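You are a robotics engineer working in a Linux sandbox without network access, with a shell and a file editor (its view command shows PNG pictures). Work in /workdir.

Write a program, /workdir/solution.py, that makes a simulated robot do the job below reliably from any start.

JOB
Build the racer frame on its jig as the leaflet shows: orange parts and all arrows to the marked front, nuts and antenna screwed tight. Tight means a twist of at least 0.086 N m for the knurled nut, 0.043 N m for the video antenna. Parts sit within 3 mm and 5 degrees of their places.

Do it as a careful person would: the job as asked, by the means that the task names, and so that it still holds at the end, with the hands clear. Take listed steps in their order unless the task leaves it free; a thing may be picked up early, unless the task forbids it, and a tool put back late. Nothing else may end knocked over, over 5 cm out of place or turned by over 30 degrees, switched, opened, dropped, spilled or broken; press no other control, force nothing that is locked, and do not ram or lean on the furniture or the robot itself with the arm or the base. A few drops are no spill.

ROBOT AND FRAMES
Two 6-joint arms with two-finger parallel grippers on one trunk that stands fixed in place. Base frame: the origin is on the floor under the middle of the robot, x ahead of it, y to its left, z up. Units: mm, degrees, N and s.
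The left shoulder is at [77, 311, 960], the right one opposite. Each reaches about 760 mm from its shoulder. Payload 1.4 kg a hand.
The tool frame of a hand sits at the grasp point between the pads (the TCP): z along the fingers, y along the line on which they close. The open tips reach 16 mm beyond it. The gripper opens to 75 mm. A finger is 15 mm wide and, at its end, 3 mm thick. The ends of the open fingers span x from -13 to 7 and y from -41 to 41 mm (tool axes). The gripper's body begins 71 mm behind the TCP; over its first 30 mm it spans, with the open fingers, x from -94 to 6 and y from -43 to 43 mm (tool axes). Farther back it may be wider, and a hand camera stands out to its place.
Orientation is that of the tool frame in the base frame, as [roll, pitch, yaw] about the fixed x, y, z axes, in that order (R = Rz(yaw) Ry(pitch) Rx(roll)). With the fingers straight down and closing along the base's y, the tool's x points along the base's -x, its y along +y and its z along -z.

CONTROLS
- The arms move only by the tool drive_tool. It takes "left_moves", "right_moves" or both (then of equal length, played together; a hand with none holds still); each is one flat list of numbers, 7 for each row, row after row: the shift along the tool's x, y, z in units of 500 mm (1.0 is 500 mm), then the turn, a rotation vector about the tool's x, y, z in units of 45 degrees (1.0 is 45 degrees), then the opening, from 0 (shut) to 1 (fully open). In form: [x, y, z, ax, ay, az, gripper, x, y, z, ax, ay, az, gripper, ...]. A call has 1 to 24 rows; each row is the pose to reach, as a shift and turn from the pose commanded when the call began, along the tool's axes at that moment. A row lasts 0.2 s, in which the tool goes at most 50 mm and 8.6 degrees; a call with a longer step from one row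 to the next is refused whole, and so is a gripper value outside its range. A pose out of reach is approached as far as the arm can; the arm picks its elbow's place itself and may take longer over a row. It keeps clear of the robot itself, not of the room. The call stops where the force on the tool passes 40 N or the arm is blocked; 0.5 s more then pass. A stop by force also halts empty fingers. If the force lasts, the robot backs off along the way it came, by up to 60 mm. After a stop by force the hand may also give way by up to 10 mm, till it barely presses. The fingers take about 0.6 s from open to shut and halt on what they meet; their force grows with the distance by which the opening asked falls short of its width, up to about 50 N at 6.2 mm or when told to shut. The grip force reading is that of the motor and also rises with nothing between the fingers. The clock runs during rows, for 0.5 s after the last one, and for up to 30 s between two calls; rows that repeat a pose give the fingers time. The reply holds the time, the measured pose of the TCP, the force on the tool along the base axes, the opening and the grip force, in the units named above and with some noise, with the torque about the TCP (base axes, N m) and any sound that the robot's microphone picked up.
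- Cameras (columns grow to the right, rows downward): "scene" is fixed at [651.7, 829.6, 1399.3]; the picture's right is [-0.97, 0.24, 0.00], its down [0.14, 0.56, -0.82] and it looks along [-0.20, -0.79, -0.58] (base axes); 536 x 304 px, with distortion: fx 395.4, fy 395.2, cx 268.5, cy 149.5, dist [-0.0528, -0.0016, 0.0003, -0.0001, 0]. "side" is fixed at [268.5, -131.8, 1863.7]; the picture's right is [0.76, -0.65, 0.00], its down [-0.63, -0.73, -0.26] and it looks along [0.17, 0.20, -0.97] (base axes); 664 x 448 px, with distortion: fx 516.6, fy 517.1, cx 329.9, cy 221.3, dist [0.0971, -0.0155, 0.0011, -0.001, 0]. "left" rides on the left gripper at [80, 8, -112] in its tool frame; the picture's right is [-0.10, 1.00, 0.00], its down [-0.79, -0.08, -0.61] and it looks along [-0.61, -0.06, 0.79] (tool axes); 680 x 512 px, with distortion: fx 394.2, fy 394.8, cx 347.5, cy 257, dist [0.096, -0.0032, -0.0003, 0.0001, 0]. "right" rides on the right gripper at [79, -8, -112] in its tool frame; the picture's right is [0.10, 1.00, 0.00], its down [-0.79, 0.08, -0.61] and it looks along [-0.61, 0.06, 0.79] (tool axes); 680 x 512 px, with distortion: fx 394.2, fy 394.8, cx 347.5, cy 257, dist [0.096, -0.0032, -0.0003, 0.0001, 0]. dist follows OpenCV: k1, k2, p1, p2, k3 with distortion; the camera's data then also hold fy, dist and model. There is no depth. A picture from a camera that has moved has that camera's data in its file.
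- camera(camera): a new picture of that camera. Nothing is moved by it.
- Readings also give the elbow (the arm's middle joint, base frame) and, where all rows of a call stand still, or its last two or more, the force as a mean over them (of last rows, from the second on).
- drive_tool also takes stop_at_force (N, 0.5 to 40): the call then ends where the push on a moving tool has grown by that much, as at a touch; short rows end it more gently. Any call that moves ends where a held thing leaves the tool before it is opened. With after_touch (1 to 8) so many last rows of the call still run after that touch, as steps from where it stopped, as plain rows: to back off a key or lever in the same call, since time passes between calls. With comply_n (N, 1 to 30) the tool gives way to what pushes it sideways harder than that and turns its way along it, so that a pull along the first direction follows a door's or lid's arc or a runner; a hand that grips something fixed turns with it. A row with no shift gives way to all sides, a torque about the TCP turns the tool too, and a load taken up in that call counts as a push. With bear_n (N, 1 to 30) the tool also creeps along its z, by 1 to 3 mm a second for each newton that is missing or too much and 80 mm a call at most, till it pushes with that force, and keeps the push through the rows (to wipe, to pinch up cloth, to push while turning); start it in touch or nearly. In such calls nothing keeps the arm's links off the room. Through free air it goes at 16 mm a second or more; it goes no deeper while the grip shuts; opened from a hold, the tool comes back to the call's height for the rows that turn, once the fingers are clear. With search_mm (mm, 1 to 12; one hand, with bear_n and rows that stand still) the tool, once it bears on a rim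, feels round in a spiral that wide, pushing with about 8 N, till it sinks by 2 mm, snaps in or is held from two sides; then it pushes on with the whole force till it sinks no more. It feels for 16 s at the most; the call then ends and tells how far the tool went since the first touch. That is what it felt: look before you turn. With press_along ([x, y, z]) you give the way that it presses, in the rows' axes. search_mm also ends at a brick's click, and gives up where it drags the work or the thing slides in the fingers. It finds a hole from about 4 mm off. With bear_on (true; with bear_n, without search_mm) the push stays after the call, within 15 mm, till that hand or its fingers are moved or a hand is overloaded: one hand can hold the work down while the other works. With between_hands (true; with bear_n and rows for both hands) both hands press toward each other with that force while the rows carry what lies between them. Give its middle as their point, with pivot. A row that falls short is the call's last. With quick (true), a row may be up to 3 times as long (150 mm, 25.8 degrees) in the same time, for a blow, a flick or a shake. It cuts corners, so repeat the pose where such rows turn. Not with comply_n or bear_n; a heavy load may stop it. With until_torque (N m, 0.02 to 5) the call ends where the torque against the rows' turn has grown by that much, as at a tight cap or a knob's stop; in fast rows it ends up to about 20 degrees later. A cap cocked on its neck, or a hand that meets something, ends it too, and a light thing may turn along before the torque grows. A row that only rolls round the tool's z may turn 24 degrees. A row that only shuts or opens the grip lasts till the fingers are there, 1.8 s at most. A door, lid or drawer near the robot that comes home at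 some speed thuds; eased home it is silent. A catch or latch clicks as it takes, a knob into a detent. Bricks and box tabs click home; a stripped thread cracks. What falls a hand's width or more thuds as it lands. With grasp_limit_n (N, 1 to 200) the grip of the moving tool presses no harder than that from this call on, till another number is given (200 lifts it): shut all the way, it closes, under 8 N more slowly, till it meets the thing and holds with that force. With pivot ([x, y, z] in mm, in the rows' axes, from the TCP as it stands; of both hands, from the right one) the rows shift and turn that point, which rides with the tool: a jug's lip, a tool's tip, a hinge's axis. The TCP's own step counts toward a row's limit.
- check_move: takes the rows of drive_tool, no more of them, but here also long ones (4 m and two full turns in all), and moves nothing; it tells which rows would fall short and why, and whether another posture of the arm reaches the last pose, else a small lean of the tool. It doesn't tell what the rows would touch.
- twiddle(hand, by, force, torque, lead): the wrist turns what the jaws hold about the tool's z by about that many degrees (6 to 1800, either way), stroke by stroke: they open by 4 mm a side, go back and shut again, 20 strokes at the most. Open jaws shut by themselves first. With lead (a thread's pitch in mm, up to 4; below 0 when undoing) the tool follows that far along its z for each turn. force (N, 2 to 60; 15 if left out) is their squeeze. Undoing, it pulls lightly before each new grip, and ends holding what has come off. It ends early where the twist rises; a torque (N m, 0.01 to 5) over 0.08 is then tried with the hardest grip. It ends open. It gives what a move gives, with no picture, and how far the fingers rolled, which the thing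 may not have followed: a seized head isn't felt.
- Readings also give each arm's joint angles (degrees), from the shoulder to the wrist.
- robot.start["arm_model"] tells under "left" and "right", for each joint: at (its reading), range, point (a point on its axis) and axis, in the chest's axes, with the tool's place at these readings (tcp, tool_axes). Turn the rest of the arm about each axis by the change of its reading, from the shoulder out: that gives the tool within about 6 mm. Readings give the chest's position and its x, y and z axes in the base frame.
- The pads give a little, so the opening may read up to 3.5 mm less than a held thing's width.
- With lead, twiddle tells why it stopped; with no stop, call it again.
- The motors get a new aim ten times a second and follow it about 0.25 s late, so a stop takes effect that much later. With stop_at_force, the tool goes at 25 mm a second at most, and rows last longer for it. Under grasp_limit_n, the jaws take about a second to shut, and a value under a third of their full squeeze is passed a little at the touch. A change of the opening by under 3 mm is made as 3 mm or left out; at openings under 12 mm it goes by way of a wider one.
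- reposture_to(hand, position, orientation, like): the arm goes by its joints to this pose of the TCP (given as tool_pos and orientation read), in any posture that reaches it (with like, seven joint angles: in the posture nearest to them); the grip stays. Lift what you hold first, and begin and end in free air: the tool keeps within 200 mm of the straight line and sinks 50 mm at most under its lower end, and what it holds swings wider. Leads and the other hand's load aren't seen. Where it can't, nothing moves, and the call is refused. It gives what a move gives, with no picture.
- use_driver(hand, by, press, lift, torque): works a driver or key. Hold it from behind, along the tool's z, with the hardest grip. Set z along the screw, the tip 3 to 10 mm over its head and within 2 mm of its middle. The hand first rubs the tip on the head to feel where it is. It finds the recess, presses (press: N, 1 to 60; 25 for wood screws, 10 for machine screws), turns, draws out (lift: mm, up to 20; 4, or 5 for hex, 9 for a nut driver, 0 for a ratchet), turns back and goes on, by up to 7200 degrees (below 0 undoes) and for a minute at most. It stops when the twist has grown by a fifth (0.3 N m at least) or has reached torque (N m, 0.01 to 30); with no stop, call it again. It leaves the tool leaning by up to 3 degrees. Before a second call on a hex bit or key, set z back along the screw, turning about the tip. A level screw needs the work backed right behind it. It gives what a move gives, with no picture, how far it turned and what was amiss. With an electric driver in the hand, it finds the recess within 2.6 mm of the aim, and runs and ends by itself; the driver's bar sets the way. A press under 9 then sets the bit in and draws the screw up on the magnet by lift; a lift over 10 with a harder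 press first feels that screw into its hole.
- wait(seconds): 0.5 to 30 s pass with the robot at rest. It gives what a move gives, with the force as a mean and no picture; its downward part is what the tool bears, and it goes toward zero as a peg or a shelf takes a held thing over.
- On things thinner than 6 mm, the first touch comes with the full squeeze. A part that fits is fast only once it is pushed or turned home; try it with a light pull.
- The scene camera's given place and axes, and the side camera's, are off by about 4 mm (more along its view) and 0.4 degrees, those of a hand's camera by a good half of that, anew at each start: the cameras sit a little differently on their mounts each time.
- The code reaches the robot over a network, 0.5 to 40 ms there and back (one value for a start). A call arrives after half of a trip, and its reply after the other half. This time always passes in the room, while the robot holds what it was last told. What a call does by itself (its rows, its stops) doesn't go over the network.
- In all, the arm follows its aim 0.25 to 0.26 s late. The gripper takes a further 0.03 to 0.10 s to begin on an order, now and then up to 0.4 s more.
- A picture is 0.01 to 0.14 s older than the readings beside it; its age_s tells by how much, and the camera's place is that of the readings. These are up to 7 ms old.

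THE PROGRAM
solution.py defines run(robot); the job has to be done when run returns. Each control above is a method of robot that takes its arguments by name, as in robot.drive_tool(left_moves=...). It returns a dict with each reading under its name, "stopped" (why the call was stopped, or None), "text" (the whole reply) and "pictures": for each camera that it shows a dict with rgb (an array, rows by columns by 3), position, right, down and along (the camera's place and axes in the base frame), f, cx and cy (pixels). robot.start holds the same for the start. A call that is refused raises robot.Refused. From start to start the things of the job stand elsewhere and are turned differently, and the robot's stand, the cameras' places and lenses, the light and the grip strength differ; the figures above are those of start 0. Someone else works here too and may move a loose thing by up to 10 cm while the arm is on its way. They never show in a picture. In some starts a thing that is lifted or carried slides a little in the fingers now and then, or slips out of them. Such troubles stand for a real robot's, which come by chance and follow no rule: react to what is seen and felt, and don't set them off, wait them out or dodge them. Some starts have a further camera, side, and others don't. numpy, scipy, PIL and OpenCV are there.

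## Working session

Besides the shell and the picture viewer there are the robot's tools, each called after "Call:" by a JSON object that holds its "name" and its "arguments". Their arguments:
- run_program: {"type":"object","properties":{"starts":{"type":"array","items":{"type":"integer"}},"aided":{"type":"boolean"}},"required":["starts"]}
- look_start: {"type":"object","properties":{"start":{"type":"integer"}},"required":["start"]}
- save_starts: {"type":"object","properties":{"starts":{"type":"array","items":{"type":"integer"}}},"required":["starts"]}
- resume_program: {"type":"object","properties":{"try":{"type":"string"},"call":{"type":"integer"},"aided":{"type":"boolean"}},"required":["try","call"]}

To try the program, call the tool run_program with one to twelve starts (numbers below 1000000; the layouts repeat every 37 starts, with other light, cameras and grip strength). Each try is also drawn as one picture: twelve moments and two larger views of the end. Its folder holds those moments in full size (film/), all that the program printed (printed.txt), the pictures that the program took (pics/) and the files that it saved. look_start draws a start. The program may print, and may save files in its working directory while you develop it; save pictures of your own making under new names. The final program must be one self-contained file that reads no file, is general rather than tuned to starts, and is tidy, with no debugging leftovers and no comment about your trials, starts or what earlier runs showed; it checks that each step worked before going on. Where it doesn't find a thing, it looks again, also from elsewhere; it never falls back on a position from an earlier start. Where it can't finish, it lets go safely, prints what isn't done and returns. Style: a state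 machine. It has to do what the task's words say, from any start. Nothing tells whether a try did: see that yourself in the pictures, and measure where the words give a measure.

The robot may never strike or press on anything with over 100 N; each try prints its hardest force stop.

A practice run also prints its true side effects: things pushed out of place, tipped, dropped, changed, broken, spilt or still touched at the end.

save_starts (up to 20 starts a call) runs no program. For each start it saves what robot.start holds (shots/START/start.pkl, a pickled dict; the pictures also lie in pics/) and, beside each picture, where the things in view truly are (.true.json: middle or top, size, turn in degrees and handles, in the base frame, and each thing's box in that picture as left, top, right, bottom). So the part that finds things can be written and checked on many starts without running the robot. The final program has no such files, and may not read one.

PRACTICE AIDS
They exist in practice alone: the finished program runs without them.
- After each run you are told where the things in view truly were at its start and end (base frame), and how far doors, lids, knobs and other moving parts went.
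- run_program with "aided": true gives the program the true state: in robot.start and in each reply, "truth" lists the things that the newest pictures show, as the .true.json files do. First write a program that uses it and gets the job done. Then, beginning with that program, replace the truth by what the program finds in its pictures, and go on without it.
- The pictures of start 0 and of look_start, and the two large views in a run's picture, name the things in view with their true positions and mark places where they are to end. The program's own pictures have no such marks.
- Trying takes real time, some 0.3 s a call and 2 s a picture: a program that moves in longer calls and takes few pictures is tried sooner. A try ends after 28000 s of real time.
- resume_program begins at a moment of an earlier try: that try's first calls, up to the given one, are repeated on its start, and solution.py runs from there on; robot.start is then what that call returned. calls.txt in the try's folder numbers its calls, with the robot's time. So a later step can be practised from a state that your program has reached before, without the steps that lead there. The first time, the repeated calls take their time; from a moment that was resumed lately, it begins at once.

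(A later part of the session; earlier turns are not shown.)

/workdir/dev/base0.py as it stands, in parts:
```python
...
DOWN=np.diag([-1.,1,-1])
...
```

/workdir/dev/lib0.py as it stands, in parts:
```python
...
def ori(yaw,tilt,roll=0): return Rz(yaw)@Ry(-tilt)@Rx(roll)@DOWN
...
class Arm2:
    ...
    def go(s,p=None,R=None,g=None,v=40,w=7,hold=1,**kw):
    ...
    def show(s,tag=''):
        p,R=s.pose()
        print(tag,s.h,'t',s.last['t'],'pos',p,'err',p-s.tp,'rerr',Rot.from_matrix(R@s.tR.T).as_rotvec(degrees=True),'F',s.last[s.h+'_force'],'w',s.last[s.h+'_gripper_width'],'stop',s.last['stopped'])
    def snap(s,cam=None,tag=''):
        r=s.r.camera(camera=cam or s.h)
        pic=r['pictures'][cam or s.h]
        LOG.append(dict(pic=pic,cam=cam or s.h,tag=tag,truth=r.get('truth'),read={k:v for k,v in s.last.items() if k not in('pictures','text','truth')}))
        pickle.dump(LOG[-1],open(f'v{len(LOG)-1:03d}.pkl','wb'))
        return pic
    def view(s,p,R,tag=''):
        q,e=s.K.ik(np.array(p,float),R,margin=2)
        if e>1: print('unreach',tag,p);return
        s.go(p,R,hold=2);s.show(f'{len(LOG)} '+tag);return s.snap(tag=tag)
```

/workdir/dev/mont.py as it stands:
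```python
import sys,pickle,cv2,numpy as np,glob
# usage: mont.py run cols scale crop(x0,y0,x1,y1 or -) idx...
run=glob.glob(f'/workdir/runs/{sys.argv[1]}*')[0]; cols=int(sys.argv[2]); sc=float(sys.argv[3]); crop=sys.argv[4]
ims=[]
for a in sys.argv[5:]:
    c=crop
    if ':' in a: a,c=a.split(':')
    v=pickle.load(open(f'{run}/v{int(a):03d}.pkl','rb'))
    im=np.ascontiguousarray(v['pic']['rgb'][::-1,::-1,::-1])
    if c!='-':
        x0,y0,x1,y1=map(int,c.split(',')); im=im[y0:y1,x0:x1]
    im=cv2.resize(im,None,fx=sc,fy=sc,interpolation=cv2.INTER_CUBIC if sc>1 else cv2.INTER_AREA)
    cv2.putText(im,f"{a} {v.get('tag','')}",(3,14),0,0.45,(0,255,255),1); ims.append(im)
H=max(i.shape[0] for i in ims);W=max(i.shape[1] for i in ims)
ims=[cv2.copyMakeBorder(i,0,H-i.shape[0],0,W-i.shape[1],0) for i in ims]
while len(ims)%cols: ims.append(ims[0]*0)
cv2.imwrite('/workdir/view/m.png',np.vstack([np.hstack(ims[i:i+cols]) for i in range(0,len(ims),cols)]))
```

View /workdir/view/m.png

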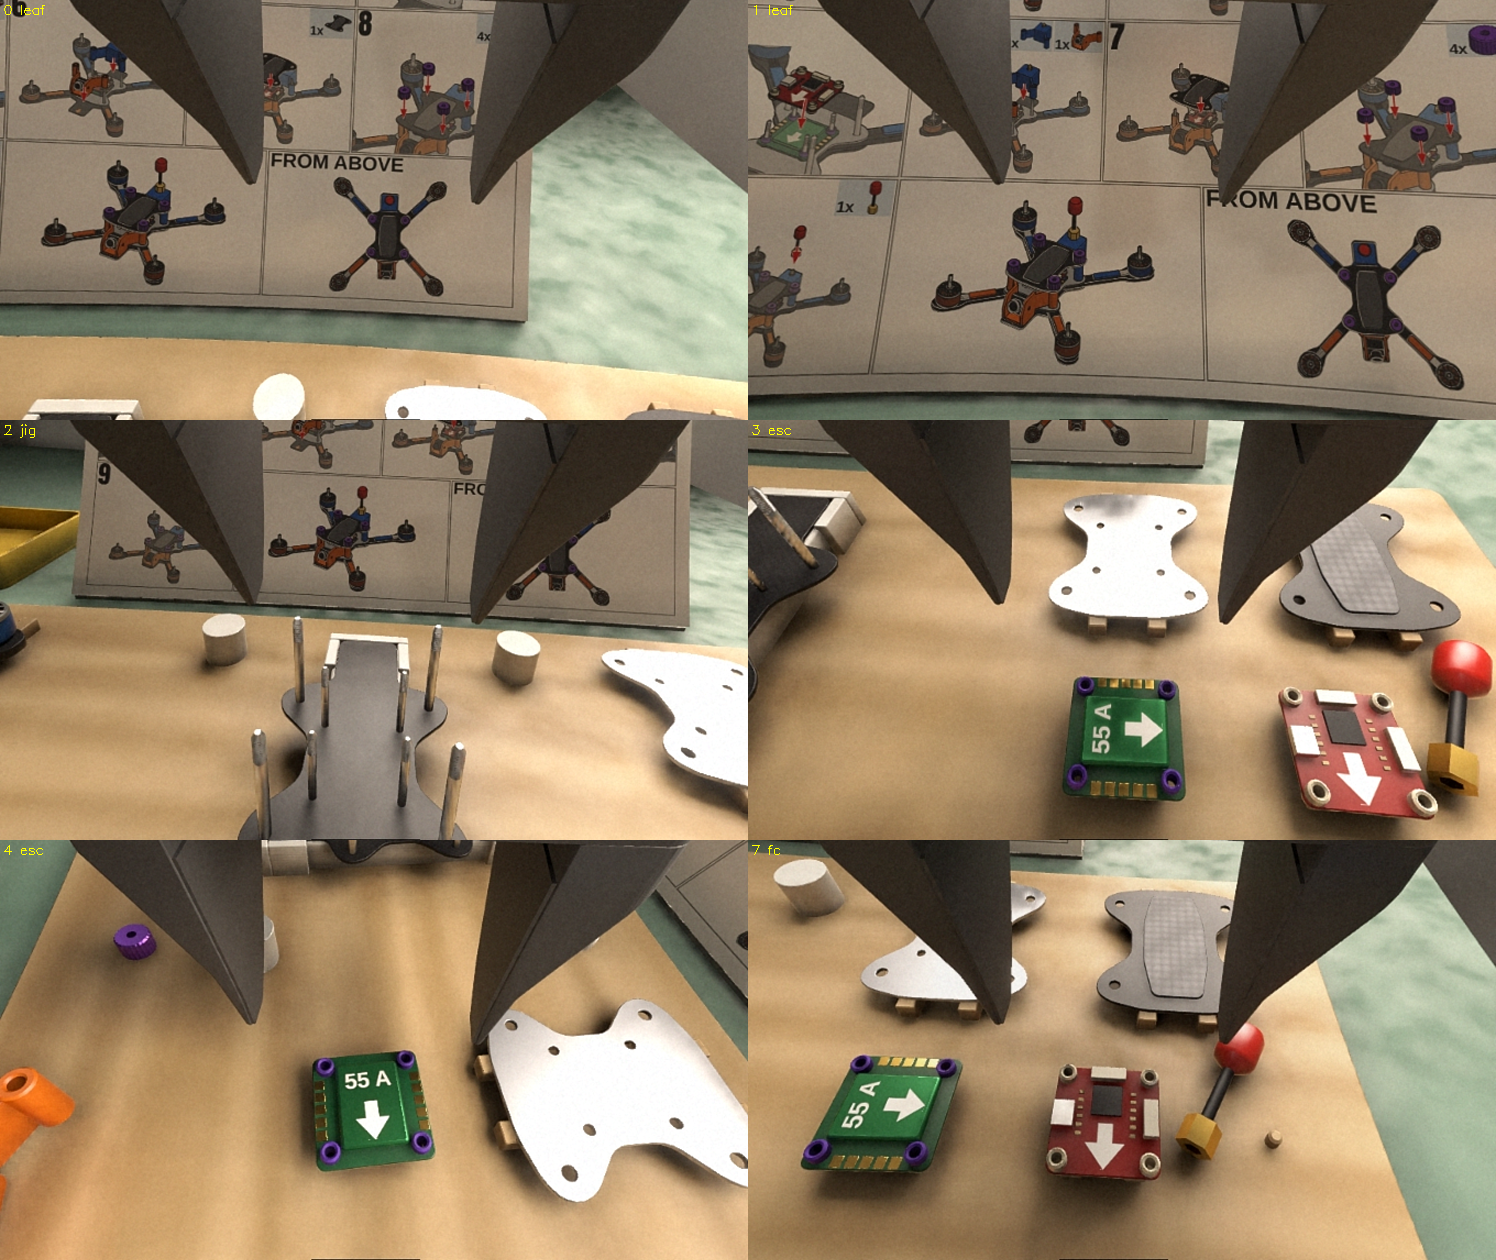

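```bash
cd /workdir; python3 dev/mont.py 006 4 1.15 180,250,510,512 24 25 26 27 28 29 30 31 32 33 34 35 37 40 20 22
```

```text
(no output)
```

View /workdir/view/m.png

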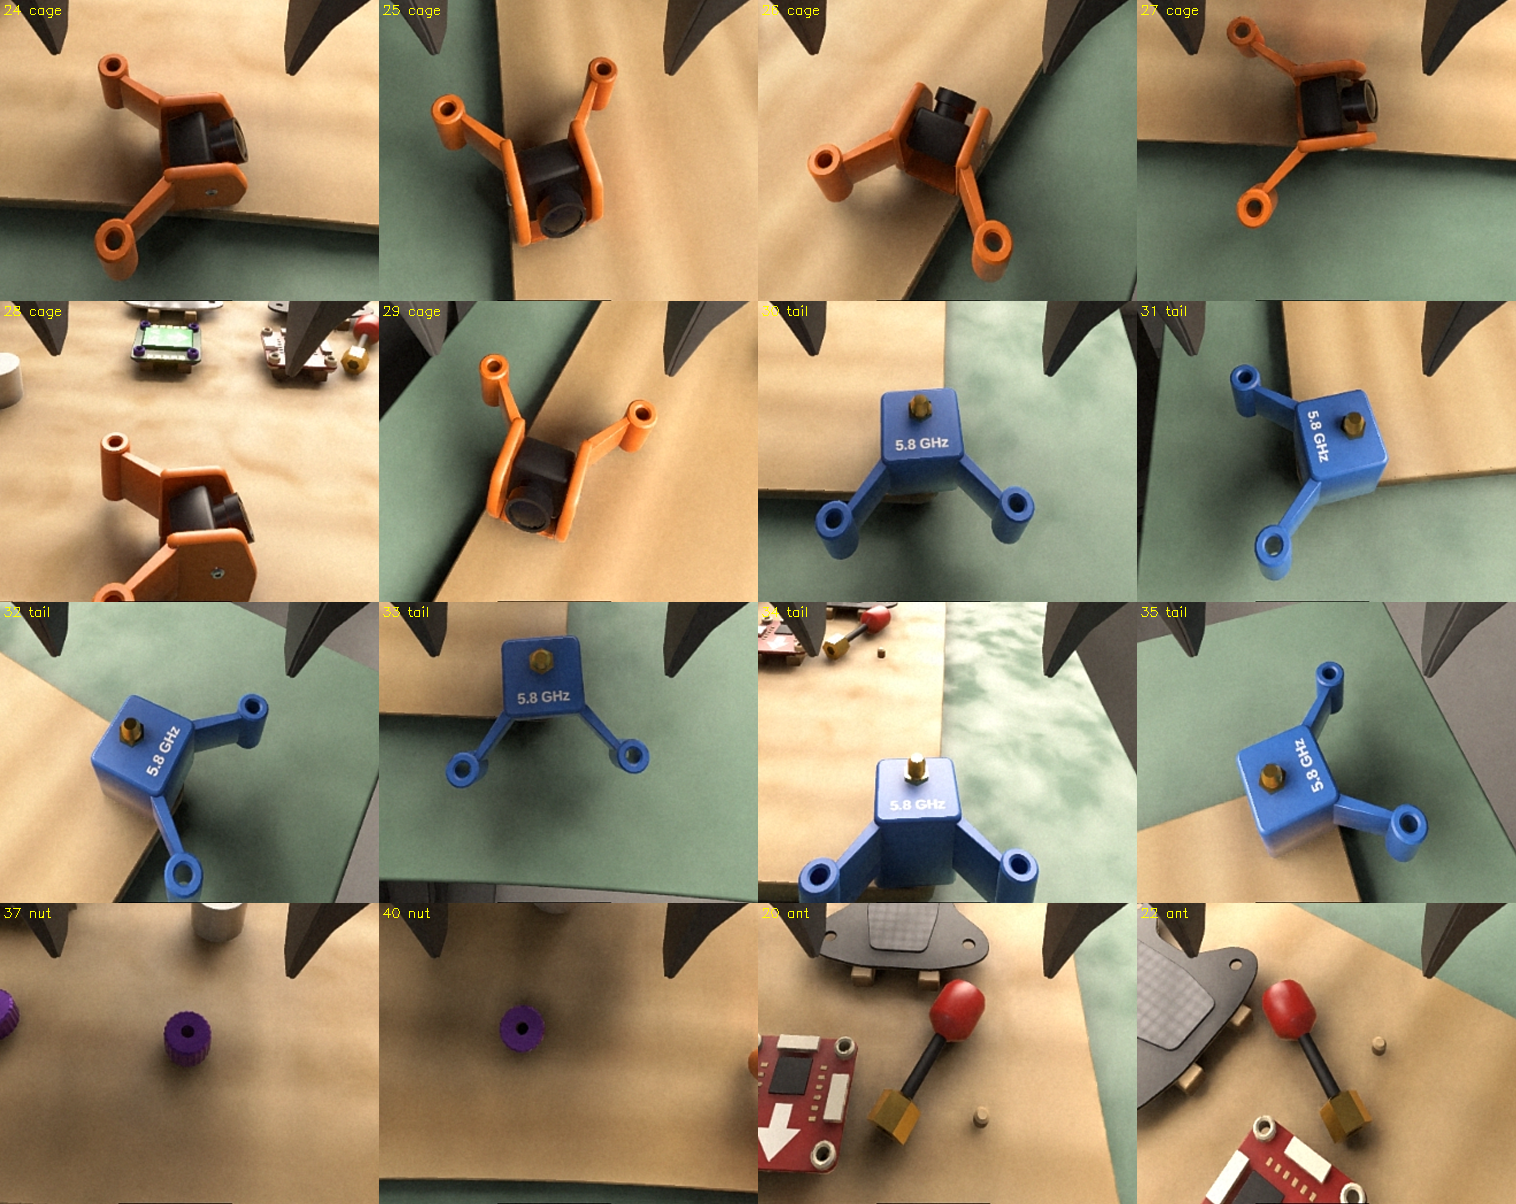

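```bash
cd /workdir; python3 dev/mont.py 006 2 1.1 0,180,680,512 42 43 46 47 48 49; cp view/m.png view/m2.png; python3 dev/mont.py 006 4 1.15 180,250,510,512 24 25 26 27 28 29 30 31 32 33 34 35 37 40 20 22
```

```text
(no output)
```

View /workdir/view/m2.png

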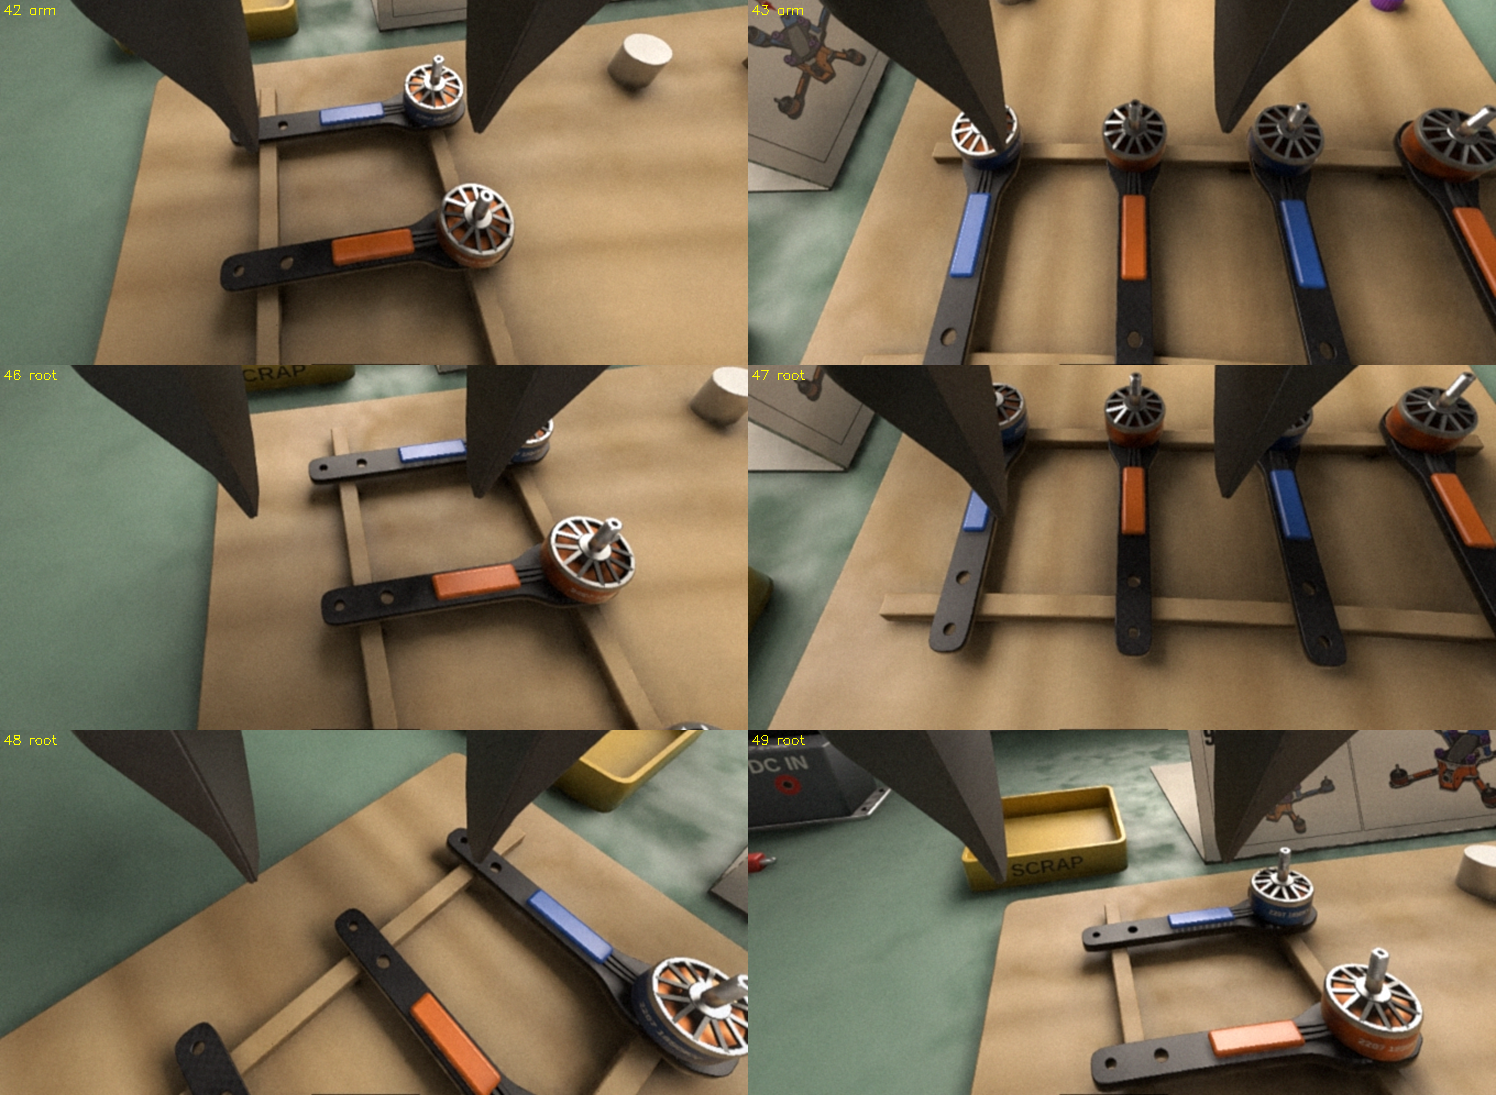

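```bash
cd /workdir; cat > solution.py <<'E'
import sys; sys.path.insert(0,'/workdir/dev')
from lib0 import *
def run(robot):
    t0=time.time(); print('begin',t0%10000)
    L=Arm2(robot,'left');R=Arm2(robot,'right')
    c=[t for t in robot.start['truth'] if t['name']=='arm clamp'][0]['centre']
    o=np.array([c[0]-55,c[1]+163,0.])
    L.go([260,470,980],DOWN);R.go([330,-300,980],DOWN)
    for A,B,sg in ((R,L,1),(L,R,-1)):
      for yaw,t,z,b in ((30,0,880,0),(30,0,835,0),(90,0,835,0),(90,0,835,40),(-20,10,835,-20),(0,25,835,0),(0,25,835,40),(30,40,830,0),(80,30,830,0),(-30,35,830,0),(0,10,900,-80),(20,15,950,-60)):
        A.view(o+ori(yaw*sg,0)@[-b,0,0]+[0,0,z],ori(yaw*sg,t),'jig')
      A.go([330,-250*sg,980],DOWN);A.go([260,-470*sg,980],DOWN)
    print('mid',time.time()-t0,R.last['t'])
    L.go([330,250,1050],ori(-60,50))
    L.go([330,130,1080],ori(-90,75))
    R.go([330,-30,990],DOWN,hold=2);R.show();L.snap(tag='prof')
    R.go([330,-30,990],DOWN,g=0,hold=5);R.show();L.snap(tag='prof');R.snap(tag='shut')
    R.go([330,10,990],DOWN,g=0.3,hold=5);R.show();L.snap(tag='prof');R.snap(tag='g.3')
    R.go([330,-60,990],ori(90,0),g=0.6,hold=5);R.show();L.snap(tag='prof');R.snap(tag='g.6')
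    R.go([330,-100,990],ori(-90,0),g=1,hold=5);R.show();L.snap(tag='prof');R.snap(tag='g1')
    R.go([330,-150,930],ori(0,0),g=1,hold=5);R.show();L.snap(tag='prof')
    print('end',time.time()-t0,R.last['t'])
E
```

```text
(no output)
```

Call:
{"name": "run_program", "arguments": {"starts": [34,16,24,27], "aided": true}}

```text
start 34: the program ran to its end; ended at 85 s after 63 calls; force stops 0; side effects: none; picture: runs/007_start34/film.png
truly, at the start (base frame, mm): orange motor arm middle [312.0, 162.0, 769.0], turned -90.0 degrees; orange motor arm middle [440.0, 162.0, 769.0], turned -90.0 degrees; blue motor arm middle [376.0, 162.0, 769.0], turned -90.0 degrees; blue motor arm middle [504.0, 162.0, 769.0], turned -90.0 degrees; arm clamp middle [493.0, -238.0, 750.0], turned -90.0 degrees; speed controller middle [403.0, -238.0, 752.0], turned 0.0 degrees; flight controller middle [403.0, -314.0, 752.0], turned -90.0 degrees; camera cage middle [311.0, -237.0, 756.0], turned 136.0 degrees; tail mount middle [231.0, -362.0, 751.0], turned -2.0 degrees; top plate middle [493.0, -342.0, 751.0], turned -90.0 degrees; knurled nut middle [302.0, 2.0, 746.0], turned 125.0 degrees; knurled nut middle [293.0, -48.0, 746.0], turned -90.0 degrees; knurled nut middle [293.0, -102.0, 746.0], turned -90.0 degrees; knurled nut middle [308.0, -173.0, 746.0], turned -91.0 degrees; video antenna middle [421.0, -393.0, 749.0], turned -119.0 degrees; bottom plate middle [438.0, -75.0, 781.0], turned -90.0 degrees
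truly, at the end (base frame, mm): orange motor arm middle [312.0, 162.0, 769.0], turned -90.0 degrees; orange motor arm middle [440.0, 162.0, 769.0], turned -90.0 degrees; blue motor arm middle [376.0, 162.0, 769.0], turned -90.0 degrees; blue motor arm middle [504.0, 162.0, 769.0], turned -90.0 degrees; arm clamp middle [493.0, -238.0, 750.0], turned -90.0 degrees; speed controller middle [403.0, -238.0, 752.0], turned 0.0 degrees; flight controller middle [403.0, -314.0, 752.0], turned -90.0 degrees; camera cage middle [311.0, -237.0, 756.0], turned 136.0 degrees; tail mount middle [231.0, -362.0, 751.0], turned -2.0 degrees; top plate middle [493.0, -342.0, 751.0], turned -90.0 degrees; knurled nut middle [302.0, 2.0, 746.0], turned 125.0 degrees; knurled nut middle [293.0, -48.0, 746.0], turned -90.0 degrees; knurled nut middle [293.0, -102.0, 746.0], turned -90.0 degrees; knurled nut middle [308.0, -173.0, 746.0], turned -91.0 degrees; video antenna middle [421.0, -393.0, 749.0], turned -119.0 degrees; bottom plate middle [438.0, -75.0, 781.0], turned -90.0 degrees
] err [-0.7  1.4  4.6] rerr [ 0.18 -0.7  -0.11] F [-1.9, -0.1, -0.6] w 75.1 stop None
7 jig right t 21.5 pos [437.6 -75.8 826. ] err [-0.4 -0.8 -4. ] rerr [-0.38  0.36  0.17] F [1.1, 0.3, -1.2] w 75.1 stop None
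8 jig right t 24.1 pos [438.3 -74.8 833. ] err [0.3 0.2 3. ] rerr [ 0.27 -0.22 -0.  ] F [-0.1, 0.0, 0.3] w 75.1 stop None
9 jig right t 28.3 pos [437.9 -76.  830.2] err [-0.1 -1.   0.2] rerr [-0.05 -0.09  0.1 ] F [0.0, 1.7, -0.1] w 75.1 stop None
10 jig right t 30.5 pos [358.1 -74.1 896.4] err [ 0.1  0.9 -3.6] rerr [-0.2   0.2  -0.03] F [0.4, 0.0, 0.7] w 75.1 stop None
11 jig right t 32.1 pos [381.3 -95.8 949.9] err [-0.32 -0.28 -0.1 ] rerr [-0.14  0.38  0.  ] F [0.3, 0.1, 0.3] w 75.1 stop None
unreach jig [438. -75. 880.]
unreach jig [438. -75. 835.]
unreach jig [438. -75. 835.]
unreach jig [ 438. -115.  835.]
unreach jig [419.21 -81.84 835.  ]
12 jig left t 40.0 pos [440.6 -76.2 844.3] err [ 2.6 -1.2  9.3] rerr [-0.72 -0.4  -0.04] F [-1.1, 0.6, 0.2] w 75.1 stop None
13 jig left t 41.2 pos [480.1 -75.5 836. ] err [ 2.1 -0.5  1. ] rerr [ 0.  -0.5  0.2] F [1.6, -1.5, -0.5] w 75.1 stop None
14 jig left t 43.2 pos [437.3 -73.6 824.5] err [-0.7  1.4 -5.5] rerr [0.32 0.39 0.16] F [1.6, -1.2, -0.9] w 75.1 stop None
15 jig left t 45.8 pos [436.6 -77.5 833.8] err [-1.4 -2.5  3.8] rerr [-0.18 -0.12 -0.45] F [-1.0, 1.4, 0.1] w 75.1 stop None
16 jig left t 50.0 pos [439.4 -73.4 829.9] err [ 1.4  1.6 -0.1] rerr [ 0.01  0.47 -0.03] F [-2.9, 3.8, -0.7] w 75.1 stop None
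17 jig left t 52.2 pos [357.1 -76.2 893.3] err [-0.9 -1.2 -6.7] rerr [0.69 0.   0.32] F [-1.0, 0.0, -0.5] w 75.1 stop None
18 jig left t 53.8 pos [381.4 -54.2 950.9] err [-0.22  0.28  0.9 ] rerr [-0.01 -0.31  0.03] F [-1.2, 0.0, 0.4] w 75.1 stop None
mid 123.48793005943298 35.9
 right t 66.4 pos [327.9 -28.7 993.6] err [-2.1  1.3  3.6] rerr [ 0.9 -0.1  0.4] F [-1.2, -1.0, -0.8] w 75.1 stop None
 right t 68.2 pos [330.6 -30.9 988.6] err [ 0.6 -0.9 -1.4] rerr [-0.5 -0.2 -0.1] F [0.6, 0.2, 1.2] w 0.0 stop None
 right t 69.1 pos [330.5 -30.7 987.9] err [  0.5 -40.7  -2.1] rerr [-0.5 -0.2 -0. ] F [0.1, 0.1, 0.5] w 22.0 stop None
 right t 73.3 pos [331.3 -60.1 988.9] err [ 1.3 -0.1 -1.1] rerr [-0.2  0.1 -0.4] F [0.6, 0.8, -0.1] w 44.9 stop None
 right t 80.5 pos [ 331.8 -103.   990.5] err [ 1.8 -3.   0.5] rerr [0.1 0.3 1.5] F [0.4, 0.7, 0.3] w 75.1 stop None
 right t 84.8 pos [ 330.6 -151.1  930.9] err [ 0.6 -1.1  0.9] rerr [ 0.2 -0.1 -0.5] F [0.5, -0.1, 0.0] w 75.1 stop None
end 184.37666773796082 84.8

start 16: the program ran to its end; ended at 86 s after 63 calls; force stops 0; side effects: none; picture: runs/007_start16/film.png
truly, at the start (base frame, mm): orange motor arm middle [312.0, 212.0, 769.0], turned -90.0 degrees; orange motor arm middle [440.0, 212.0, 769.0], turned -90.0 degrees; blue motor arm middle [376.0, 212.0, 769.0], turned -90.0 degrees; blue motor arm middle [504.0, 212.0, 769.0], turned -90.0 degrees; arm clamp middle [493.0, -188.0, 750.0], turned -90.0 degrees; speed controller middle [403.0, -188.0, 752.0], turned 0.0 degrees; flight controller middle [403.0, -264.0, 752.0], turned -90.0 degrees; camera cage middle [278.0, -184.0, 756.0], turned 94.0 degrees; tail mount middle [258.0, -332.0, 760.0], turned -164.0 degrees; top plate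 middle [493.0, -292.0, 751.0], turned -90.0 degrees; knurled nut middle [293.0, 56.0, 746.0], turned -90.0 degrees; knurled nut middle [293.0, 2.0, 746.0], turned -90.0 degrees; knurled nut middle [283.0, -44.0, 746.0], turned 85.0 degrees; knurled nut middle [293.0, -106.0, 746.0], turned -90.0 degrees; video antenna middle [399.0, -311.0, 749.0], turned 173.0 degrees; bottom plate middle [438.0, -25.0, 781.0], turned -90.0 degrees
truly, at the end (base frame, mm): orange motor arm middle [312.0, 212.0, 769.0], turned -90.0 degrees; orange motor arm middle [440.0, 212.0, 769.0], turned -90.0 degrees; blue motor arm middle [376.0, 212.0, 769.0], turned -90.0 degrees; blue motor arm middle [504.0, 212.0, 769.0], turned -90.0 degrees; arm clamp middle [493.0, -188.0, 750.0], turned -90.0 degrees; speed controller middle [403.0, -188.0, 752.0], turned 0.0 degrees; flight controller middle [403.0, -264.0, 752.0], turned -90.0 degrees; camera cage middle [278.0, -184.0, 756.0], turned 94.0 degrees; tail mount middle [258.0, -332.0, 760.0], turned -164.0 degrees; top plate middle [493.0, -292.0, 751.0], turned -90.0 degrees; knurled nut middle [293.0, 56.0, 746.0], turned -90.0 degrees; knurled nut middle [293.0, 2.0, 746.0], turned -90.0 degrees; knurled nut middle [283.0, -44.0, 746.0], turned 85.0 degrees; knurled nut middle [293.0, -106.0, 746.0], turned -90.0 degrees; video antenna middle [399.0, -311.0, 749.0], turned 173.0 degrees; bottom plate middle [438.0, -25.0, 781.0], turned -90.0 degrees
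 t 20.8 pos [439.6 -26.8 824.9] err [ 1.6 -1.8 -5.1] rerr [-0.23  1.02  0.05] F [0.8, 0.0, 0.3] w 75.0 stop None
7 jig right t 23.4 pos [438.2 -23.5 832.4] err [0.2 1.5 2.4] rerr [ 0.09 -0.63 -0.05] F [-0.4, -0.6, -0.6] w 75.0 stop None
8 jig right t 27.6 pos [438.1 -26.4 830.7] err [ 0.1 -1.4  0.7] rerr [0.27 0.31 0.46] F [0.0, -0.1, -0.1] w 75.0 stop None
9 jig right t 29.8 pos [357.1 -24.2 894.8] err [-0.9  0.8 -5.2] rerr [-0.69  0.2  -0.22] F [0.4, 0.4, 0.2] w 75.0 stop None
10 jig right t 31.4 pos [382.  -45.6 950.8] err [ 0.38 -0.08  0.8 ] rerr [-0.09 -0.03 -0.13] F [0.0, -0.2, -0.1] w 75.0 stop None
unreach jig [438. -25. 880.]
unreach jig [438. -25. 835.]
unreach jig [438. -25. 835.]
unreach jig [438. -65. 835.]
11 jig left t 39.2 pos [417.  -34.3 839.2] err [-2.21 -2.46  4.2 ] rerr [-0.68 -0.14 -0.22] F [-2.0, 2.1, -0.5] w 75.0 stop None
12 jig left t 41.0 pos [438.3 -23.4 830.8] err [ 0.3  1.6 -4.2] rerr [0.82 0.5  0.18] F [0.9, -0.3, 0.0] w 75.0 stop None
13 jig left t 42.2 pos [480.7 -27.9 839.2] err [ 2.7 -2.9  4.2] rerr [-0.45 -0.6  -0.21] F [-2.8, 2.6, -0.4] w 75.0 stop None
14 jig left t 44.2 pos [437.  -21.6 827.1] err [-1.   3.4 -2.9] rerr [0.23 0.56 0.24] F [0.9, 0.1, -0.2] w 75.0 stop None
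15 jig left t 46.8 pos [436.8 -27.1 834.6] err [-1.2 -2.1  4.6] rerr [-0.22 -0.48 -0.15] F [-1.6, 0.7, 0.2] w 75.0 stop None
16 jig left t 51.0 pos [438.4 -24.4 830. ] err [0.4 0.6 0. ] rerr [-0.22  0.22 -0.06] F [-0.4, 0.6, 0.1] w 75.0 stop None
17 jig left t 53.2 pos [357.4 -24.7 893.5] err [-0.6  0.3 -6.5] rerr [ 0.69 -0.   -0.08] F [-0.4, -0.2, -0.3] w 75.0 stop None
18 jig left t 54.8 pos [381.5  -4.8 951.6] err [-0.12 -0.32  1.6 ] rerr [-0.06  0.13  0.27] F [-0.8, 0.7, -0.8] w 75.0 stop None
mid 122.6141927242279 35.3
 right t 67.2 pos [330.5 -31.4 992.1] err [ 0.5 -1.4  2.1] rerr [0.8 0.  0.2] F [-2.2, -1.4, -1.4] w 75.0 stop None
 right t 68.9 pos [329.3 -30.6 989.4] err [-0.7 -0.6 -0.6] rerr [-0.4 -0.2 -0.2] F [-0.4, -0.1, 0.0] w 0.0 stop None
 right t 69.8 pos [329.7 -27.4 988.7] err [ -0.3 -37.4  -1.3] rerr [-0.3 -0.2 -0.1] F [-1.9, 0.1, -0.1] w 22.1 stop None
 right t 74.1 pos [330.6 -57.8 988.3] err [ 0.6  2.2 -1.7] rerr [-0.3 -0.1 -0.1] F [0.8, 0.8, -0.6] w 45.0 stop None
 right t 81.2 pos [ 332.7 -101.8  991. ] err [ 2.7 -1.8  1. ] rerr [ 0.5  -0.09  1.5 ] F [0.9, 0.0, 0.1] w 75.0 stop None
 right t 85.5 pos [ 330.  -151.2  931.5] err [ 0.  -1.2  1.5] rerr [ 0.2 -0.4 -0.3] F [0.6, 0.5, -0.1] w 75.0 stop None
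end 180.91320514678955 85.5

start 24: the program ran to its end; ended at 78 s after 62 calls; force stops 0; side effects: none; picture: runs/007_start24/film.png
truly, at the start (base frame, mm): orange motor arm middle [312.0, 262.0, 769.0], turned -90.0 degrees; orange motor arm middle [440.0, 262.0, 769.0], turned -90.0 degrees; blue motor arm middle [376.0, 262.0, 769.0], turned -90.0 degrees; blue motor arm middle [504.0, 262.0, 769.0], turned -90.0 degrees; arm clamp middle [493.0, -138.0, 750.0], turned -90.0 degrees; speed controller middle [403.0, -138.0, 752.0], turned 0.0 degrees; flight controller middle [403.0, -214.0, 752.0], turned -90.0 degrees; camera cage middle [300.0, -137.0, 756.0], turned 152.0 degrees; tail mount middle [290.0, -306.0, 760.0], turned -143.0 degrees; top plate middle [493.0, -242.0, 751.0], turned -90.0 degrees; knurled nut middle [293.0, 106.0, 746.0], turned -90.0 degrees; knurled nut middle [293.0, 52.0, 746.0], turned -90.0 degrees; knurled nut middle [305.0, -11.0, 746.0], turned -124.0 degrees; knurled nut middle [293.0, -56.0, 746.0], turned -90.0 degrees; video antenna middle [390.0, -256.0, 749.0], turned 27.0 degrees; bottom plate middle [438.0, 25.0, 781.0], turned -90.0 degrees
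truly, at the end (base frame, mm): orange motor arm middle [312.0, 262.0, 769.0], turned -90.0 degrees; orange motor arm middle [440.0, 262.0, 769.0], turned -90.0 degrees; blue motor arm middle [376.0, 262.0, 769.0], turned -90.0 degrees; blue motor arm middle [504.0, 262.0, 769.0], turned -90.0 degrees; arm clamp middle [493.0, -138.0, 750.0], turned -90.0 degrees; speed controller middle [403.0, -138.0, 752.0], turned 0.0 degrees; flight controller middle [403.0, -214.0, 752.0], turned -90.0 degrees; camera cage middle [300.0, -137.0, 756.0], turned 152.0 degrees; tail mount middle [290.0, -306.0, 760.0], turned -143.0 degrees; top plate middle [493.0, -242.0, 751.0], turned -90.0 degrees; knurled nut middle [293.0, 106.0, 746.0], turned -90.0 degrees; knurled nut middle [293.0, 52.0, 746.0], turned -90.0 degrees; knurled nut middle [305.0, -11.0, 746.0], turned -124.0 degrees; knurled nut middle [293.0, -56.0, 746.0], turned -90.0 degrees; video antenna middle [390.0, -256.0, 749.0], turned 26.0 degrees; bottom plate middle [438.0, 26.0, 781.0], turned -90.0 degrees
.6  0.6] rerr [0.05 0.09 0.1 ] F [-0.2, 0.2, 1.0] w 75.0 stop None
6 jig right t 20.8 pos [357.4  26.4 894.7] err [-0.6  1.4 -5.3] rerr [-0.49  0.1  -0.29] F [-0.2, 1.1, 0.4] w 75.0 stop None
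7 jig right t 22.4 pos [380.6   3.6 951.5] err [-1.02 -0.88  1.5 ] rerr [-0.06 -0.13  0.17] F [1.1, 0.4, 0.6] w 75.0 stop None
unreach jig [438.  25. 880.]
8 jig left t 30.0 pos [438.8  22.4 838.6] err [ 0.8 -2.6  3.6] rerr [-0.63 -0.1  -0.  ] F [-2.7, 2.4, -0.2] w 75.0 stop None
9 jig left t 32.7 pos [438.4  25.2 832.4] err [ 0.4  0.2 -2.6] rerr [0.3 0.2 0.1] F [3.5, -0.9, -0.7] w 75.0 stop None
10 jig left t 34.1 pos [443.9 -21.3 842. ] err [ 5.9 -6.3  7. ] rerr [-1.81 -1.89 -0.37] F [-2.2, 2.8, -0.7] w 75.0 stop None
11 jig left t 38.2 pos [411.4  22.1 830.1] err [-7.81  3.94 -4.9 ] rerr [ 1.7   1.99 -0.13] F [0.1, 0.3, -0.5] w 75.0 stop None
12 jig left t 40.0 pos [439.7  26.5 835.1] err [1.7 1.5 0.1] rerr [ 0.09 -0.1   0.54] F [1.1, -1.0, -0.5] w 75.0 stop None
13 jig left t 41.1 pos [477.6  22.7 840.3] err [-0.4 -2.3  5.3] rerr [-0.45 -0.8  -0.31] F [-0.6, 0.3, -0.2] w 75.0 stop None
14 jig left t 43.1 pos [438.5  27.7 825.8] err [ 0.5  2.7 -4.2] rerr [0.45 0.78 0.4 ] F [1.2, -0.3, 0.2] w 75.0 stop None
15 jig left t 45.6 pos [436.   24.1 833.6] err [-2.  -0.9  3.6] rerr [-0.32 -0.49 -0.25] F [-1.3, 1.5, 0.8] w 75.0 stop None
16 jig left t 49.8 pos [440.   25.4 830.6] err [2.  0.4 0.6] rerr [-0.13  0.39 -0.44] F [-0.5, 0.7, -0.4] w 75.0 stop None
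17 jig left t 51.9 pos [356.   24.7 894.3] err [-2.  -0.3 -5.7] rerr [0.79 0.1  0.44] F [0.2, -0.4, 1.0] w 75.0 stop None
18 jig left t 53.7 pos [382.   45.7 950.9] err [0.38 0.18 0.9 ] rerr [-0.25 -0.12 -0.05] F [-0.6, 0.1, -0.9] w 75.0 stop None
mid 123.51562118530273 26.4
 right t 65.8 pos [344.8 -15.4 990.8] err [14.8 14.6  0.8] rerr [ 4.   -3.9   0.14] F [-2.5, -2.6, -2.3] w 75.0 stop None
 right t 67.0 pos [345.2 -16.4 989.3] err [15.2 13.6 -0.7] rerr [ 3.7  -3.9   0.13] F [0.2, -0.3, -0.3] w 0.0 stop None
 right t 67.8 pos [342.9 -16.2 988.1] err [ 12.9 -26.2  -1.9] rerr [ 3.4 -3.5  0.1] F [0.1, 0.4, 0.0] w 22.0 stop None
 right t 69.0 pos [341.7 -22.8 986.9] err [11.7 37.2 -3.1] rerr [  5.34  -0.37 -76.35] F [0.1, 0.0, -1.9] w 45.1 stop None
 right t 73.3 pos [ 319.1 -113.8  996.6] err [-10.9 -13.8   6.6] rerr [-2.95  3.36  1.61] F [1.0, 0.1, -0.5] w 75.0 stop None
 right t 77.5 pos [ 324.8 -153.4  933.1] err [-5.2 -3.4  3.1] rerr [-0.2  0.5 -0.8] F [-1.1, 1.1, -0.1] w 75.0 stop None
end 171.74018239974976 77.5

start 27: the program ran to its end; ended at 84 s after 63 calls; force stops 0; side effects: none; picture: runs/007_start27/film.png
truly, at the start (base frame, mm): orange motor arm middle [312.0, 262.0, 769.0], turned -90.0 degrees; orange motor arm middle [440.0, 262.0, 769.0], turned -90.0 degrees; blue motor arm middle [376.0, 262.0, 769.0], turned -90.0 degrees; blue motor arm middle [504.0, 262.0, 769.0], turned -90.0 degrees; arm clamp middle [493.0, -138.0, 750.0], turned -90.0 degrees; speed controller middle [403.0, -138.0, 752.0], turned 0.0 degrees; flight controller middle [403.0, -214.0, 752.0], turned -90.0 degrees; camera cage middle [313.0, -131.0, 756.0], turned 167.0 degrees; tail mount middle [285.0, -278.0, 760.0], turned 97.0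 degrees; top plate middle [493.0, -242.0, 751.0], turned -90.0 degrees; knurled nut middle [293.0, 106.0, 746.0], turned -90.0 degrees; knurled nut middle [293.0, 52.0, 746.0], turned -90.0 degrees; knurled nut middle [293.0, -2.0, 746.0], turned -90.0 degrees; knurled nut middle [293.0, -56.0, 746.0], turned -90.0 degrees; video antenna middle [403.0, -275.0, 768.0], turned -90.0 degrees; bottom plate middle [438.0, 25.0, 781.0], turned -90.0 degrees
truly, at the end (base frame, mm): orange motor arm middle [312.0, 262.0, 769.0], turned -90.0 degrees; orange motor arm middle [440.0, 262.0, 769.0], turned -90.0 degrees; blue motor arm middle [376.0, 262.0, 769.0], turned -90.0 degrees; blue motor arm middle [504.0, 262.0, 769.0], turned -90.0 degrees; arm clamp middle [493.0, -138.0, 750.0], turned -90.0 degrees; speed controller middle [403.0, -138.0, 752.0], turned 0.0 degrees; flight controller middle [403.0, -214.0, 752.0], turned -90.0 degrees; camera cage middle [313.0, -131.0, 756.0], turned 167.0 degrees; tail mount middle [285.0, -278.0, 760.0], turned 97.0 degrees; top plate middle [493.0, -242.0, 751.0], turned -90.0 degrees; knurled nut middle [293.0, 106.0, 746.0], turned -90.0 degrees; knurled nut middle [293.0, 52.0, 746.0], turned -90.0 degrees; knurled nut middle [293.0, -2.0, 746.0], turned -90.0 degrees; knurled nut middle [293.0, -56.0, 746.0], turned -90.0 degrees; video antenna middle [403.0, -275.0, 768.0], turned -90.0 degrees; bottom plate middle [438.0, 25.0, 781.0], turned -90.0 degrees
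7  1. ] rerr [ 0.14 -0.08  0.11] F [-0.1, -1.4, 0.1] w 75.0 stop None
6 jig right t 21.1 pos [357.6  25.5 894.6] err [-0.4  0.5 -5.4] rerr [-0.39  0.4  -0.27] F [-0.5, 0.3, -0.8] w 75.0 stop None
7 jig right t 22.7 pos [382.    4.6 950.3] err [0.38 0.12 0.3 ] rerr [-0.15 -0.16  0.35] F [-1.9, -1.0, -0.6] w 75.0 stop None
unreach jig [438.  25. 880.]
8 jig left t 30.4 pos [437.4  24.8 836.1] err [-0.6 -0.2  1.1] rerr [ 0.05  0.09 -0.3 ] F [-3.0, 2.2, -0.3] w 75.0 stop None
9 jig left t 33.1 pos [439.1  24.5 834. ] err [ 1.1 -0.5 -1. ] rerr [-0.   0.2  0.3] F [-0.7, -0.8, -0.8] w 75.0 stop None
10 jig left t 34.3 pos [448.5 -25.9 847.3] err [ 10.5 -10.9  12.3] rerr [-3.11 -3.49 -0.31] F [-2.8, 2.8, -0.1] w 75.0 stop None
11 jig left t 38.5 pos [407.3  27.8 827.8] err [-11.91   9.64  -7.2 ] rerr [ 2.89  3.36 -0.2 ] F [2.5, -2.3, -0.2] w 75.0 stop None
12 jig left t 40.2 pos [439.6  26.5 835.1] err [1.6 1.5 0.1] rerr [ 0.  -0.3  0.5] F [0.4, -0.4, 0.5] w 75.0 stop None
13 jig left t 41.4 pos [478.8  23.5 840.6] err [ 0.8 -1.5  5.6] rerr [-0.45 -0.7  -0.31] F [-0.6, 0.4, 0.1] w 75.0 stop None
14 jig left t 43.4 pos [436.3  26.8 825.2] err [-1.7  1.8 -4.8] rerr [0.5  0.87 0.3 ] F [0.3, -0.2, 0.4] w 75.0 stop None
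15 jig left t 46.0 pos [437.9  23.4 833.8] err [-0.1 -1.6  3.8] rerr [-0.22 -0.48 -0.15] F [-0.5, 0.6, -0.6] w 75.0 stop None
16 jig left t 50.1 pos [438.7  26.4 830.1] err [0.7 1.4 0.1] rerr [-0.17  0.13 -0.16] F [-1.0, 0.8, -0.5] w 75.0 stop None
17 jig left t 52.3 pos [356.5  24.6 895. ] err [-1.5 -0.4 -5. ] rerr [0.49 0.3  0.19] F [0.2, -0.4, -0.2] w 75.0 stop None
18 jig left t 53.9 pos [382.4  44.9 950.6] err [ 0.78 -0.62  0.6 ] rerr [ 0.18 -0.07 -0.15] F [0.8, -0.6, 0.0] w 75.0 stop None
mid 122.5356833934784 26.8
 right t 65.9 pos [327.  -27.5 993.5] err [-3.   2.5  3.5] rerr [ 0.9  -0.39  0.7 ] F [-0.7, -0.7, -0.6] w 75.0 stop None
 right t 67.7 pos [329.1 -30.4 989.6] err [-0.9 -0.4 -0.4] rerr [-0.1 -0.1 -0. ] F [0.5, 0.5, -0.7] w 0.0 stop None
 right t 68.6 pos [329.1 -31.  987.7] err [ -0.9 -41.   -2.3] rerr [-0.3  0.1 -0.2] F [-1.6, -0.7, -0.7] w 22.1 stop None
 right t 72.8 pos [331.1 -60.9 989.3] err [ 1.1 -0.9 -0.7] rerr [-0.2  0.2 -0.5] F [-0.6, -0.3, -0.1] w 45.0 stop None
 right t 79.7 pos [ 331.7 -102.2  990.9] err [ 1.7 -2.2  0.9] rerr [0.1 0.  1.6] F [-0.3, 0.7, -0.1] w 75.0 stop None
 right t 83.9 pos [ 331.3 -150.4  931.9] err [ 1.3 -0.4  1.9] rerr [ 0.5 -0.1 -0.7] F [-0.5, -0.4, 0.4] w 75.0 stop None
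end 183.15352582931519 83.9
```

```bash
cd /workdir; grep -E "begin|mid|end" runs/0{07,08,09,10}*/printed.txt
```

```text
runs/007_start16/printed.txt:begin 4928.902714014053
runs/007_start16/printed.txt:mid 122.6141927242279 35.3
runs/007_start16/printed.txt:end 180.91320514678955 85.5
runs/007_start24/printed.txt:begin 4928.04115653038
runs/007_start24/printed.txt:mid 123.51562118530273 26.4
runs/007_start24/printed.txt:end 171.74018239974976 77.5
runs/007_start27/printed.txt:begin 4929.623983860016
runs/007_start27/printed.txt:mid 122.5356833934784 26.8
runs/007_start27/printed.txt:end 183.15352582931519 83.9
runs/007_start34/printed.txt:begin 4933.767482280731
runs/007_start34/printed.txt:mid 123.48793005943298 35.9
runs/007_start34/printed.txt:end 184.37666773796082 84.8grep: runs/008*/printed.txt: No such file or directory
grep: runs/009*/printed.txt: No such file or directory
grep: runs/010*/printed.txt: No such file or directory
```

```bash
cd /workdir; python3 - <<'E'
import pickle,glob
import numpy as np
for r in ('007_start27',):
  for f in sorted(glob.glob(f'runs/{r}/v*.pkl')):
    v=pickle.load(open(f,'rb')); h=v['cam']
    if int(f[-7:-4]) in (8,9,10,11,0,1,2): print(f[-7:-4],v['tag'],h,v['read'][h+'_joint angles'])
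E
python3 dev/mont.py 007_start16 3 0.75 - 19 20 24 26 28 21 23 25 27
```

```text
000 jig right [41.0, 56.1, 0.0, 53.4, 65.3, 98.9, 60.9]
001 jig right [43.0, 46.6, 0.0, 73.6, 41.7, 106.7, 40.4]
002 jig right [40.2, 53.0, 0.0, 60.1, 46.7, 106.1, 37.3]
008 jig left [35.6, 64.9, 0.0, 37.9, 77.3, 90.0, 5.3]
009 jig left [40.1, 58.6, 0.0, 50.5, 71.1, 89.9, -49.6]
010 jig left [43.6, 69.3, 0.0, 26.2, 79.8, 90.1, -46.7]
011 jig left [36.7, 48.2, 0.0, 70.2, 60.5, 98.7, 56.0]
```

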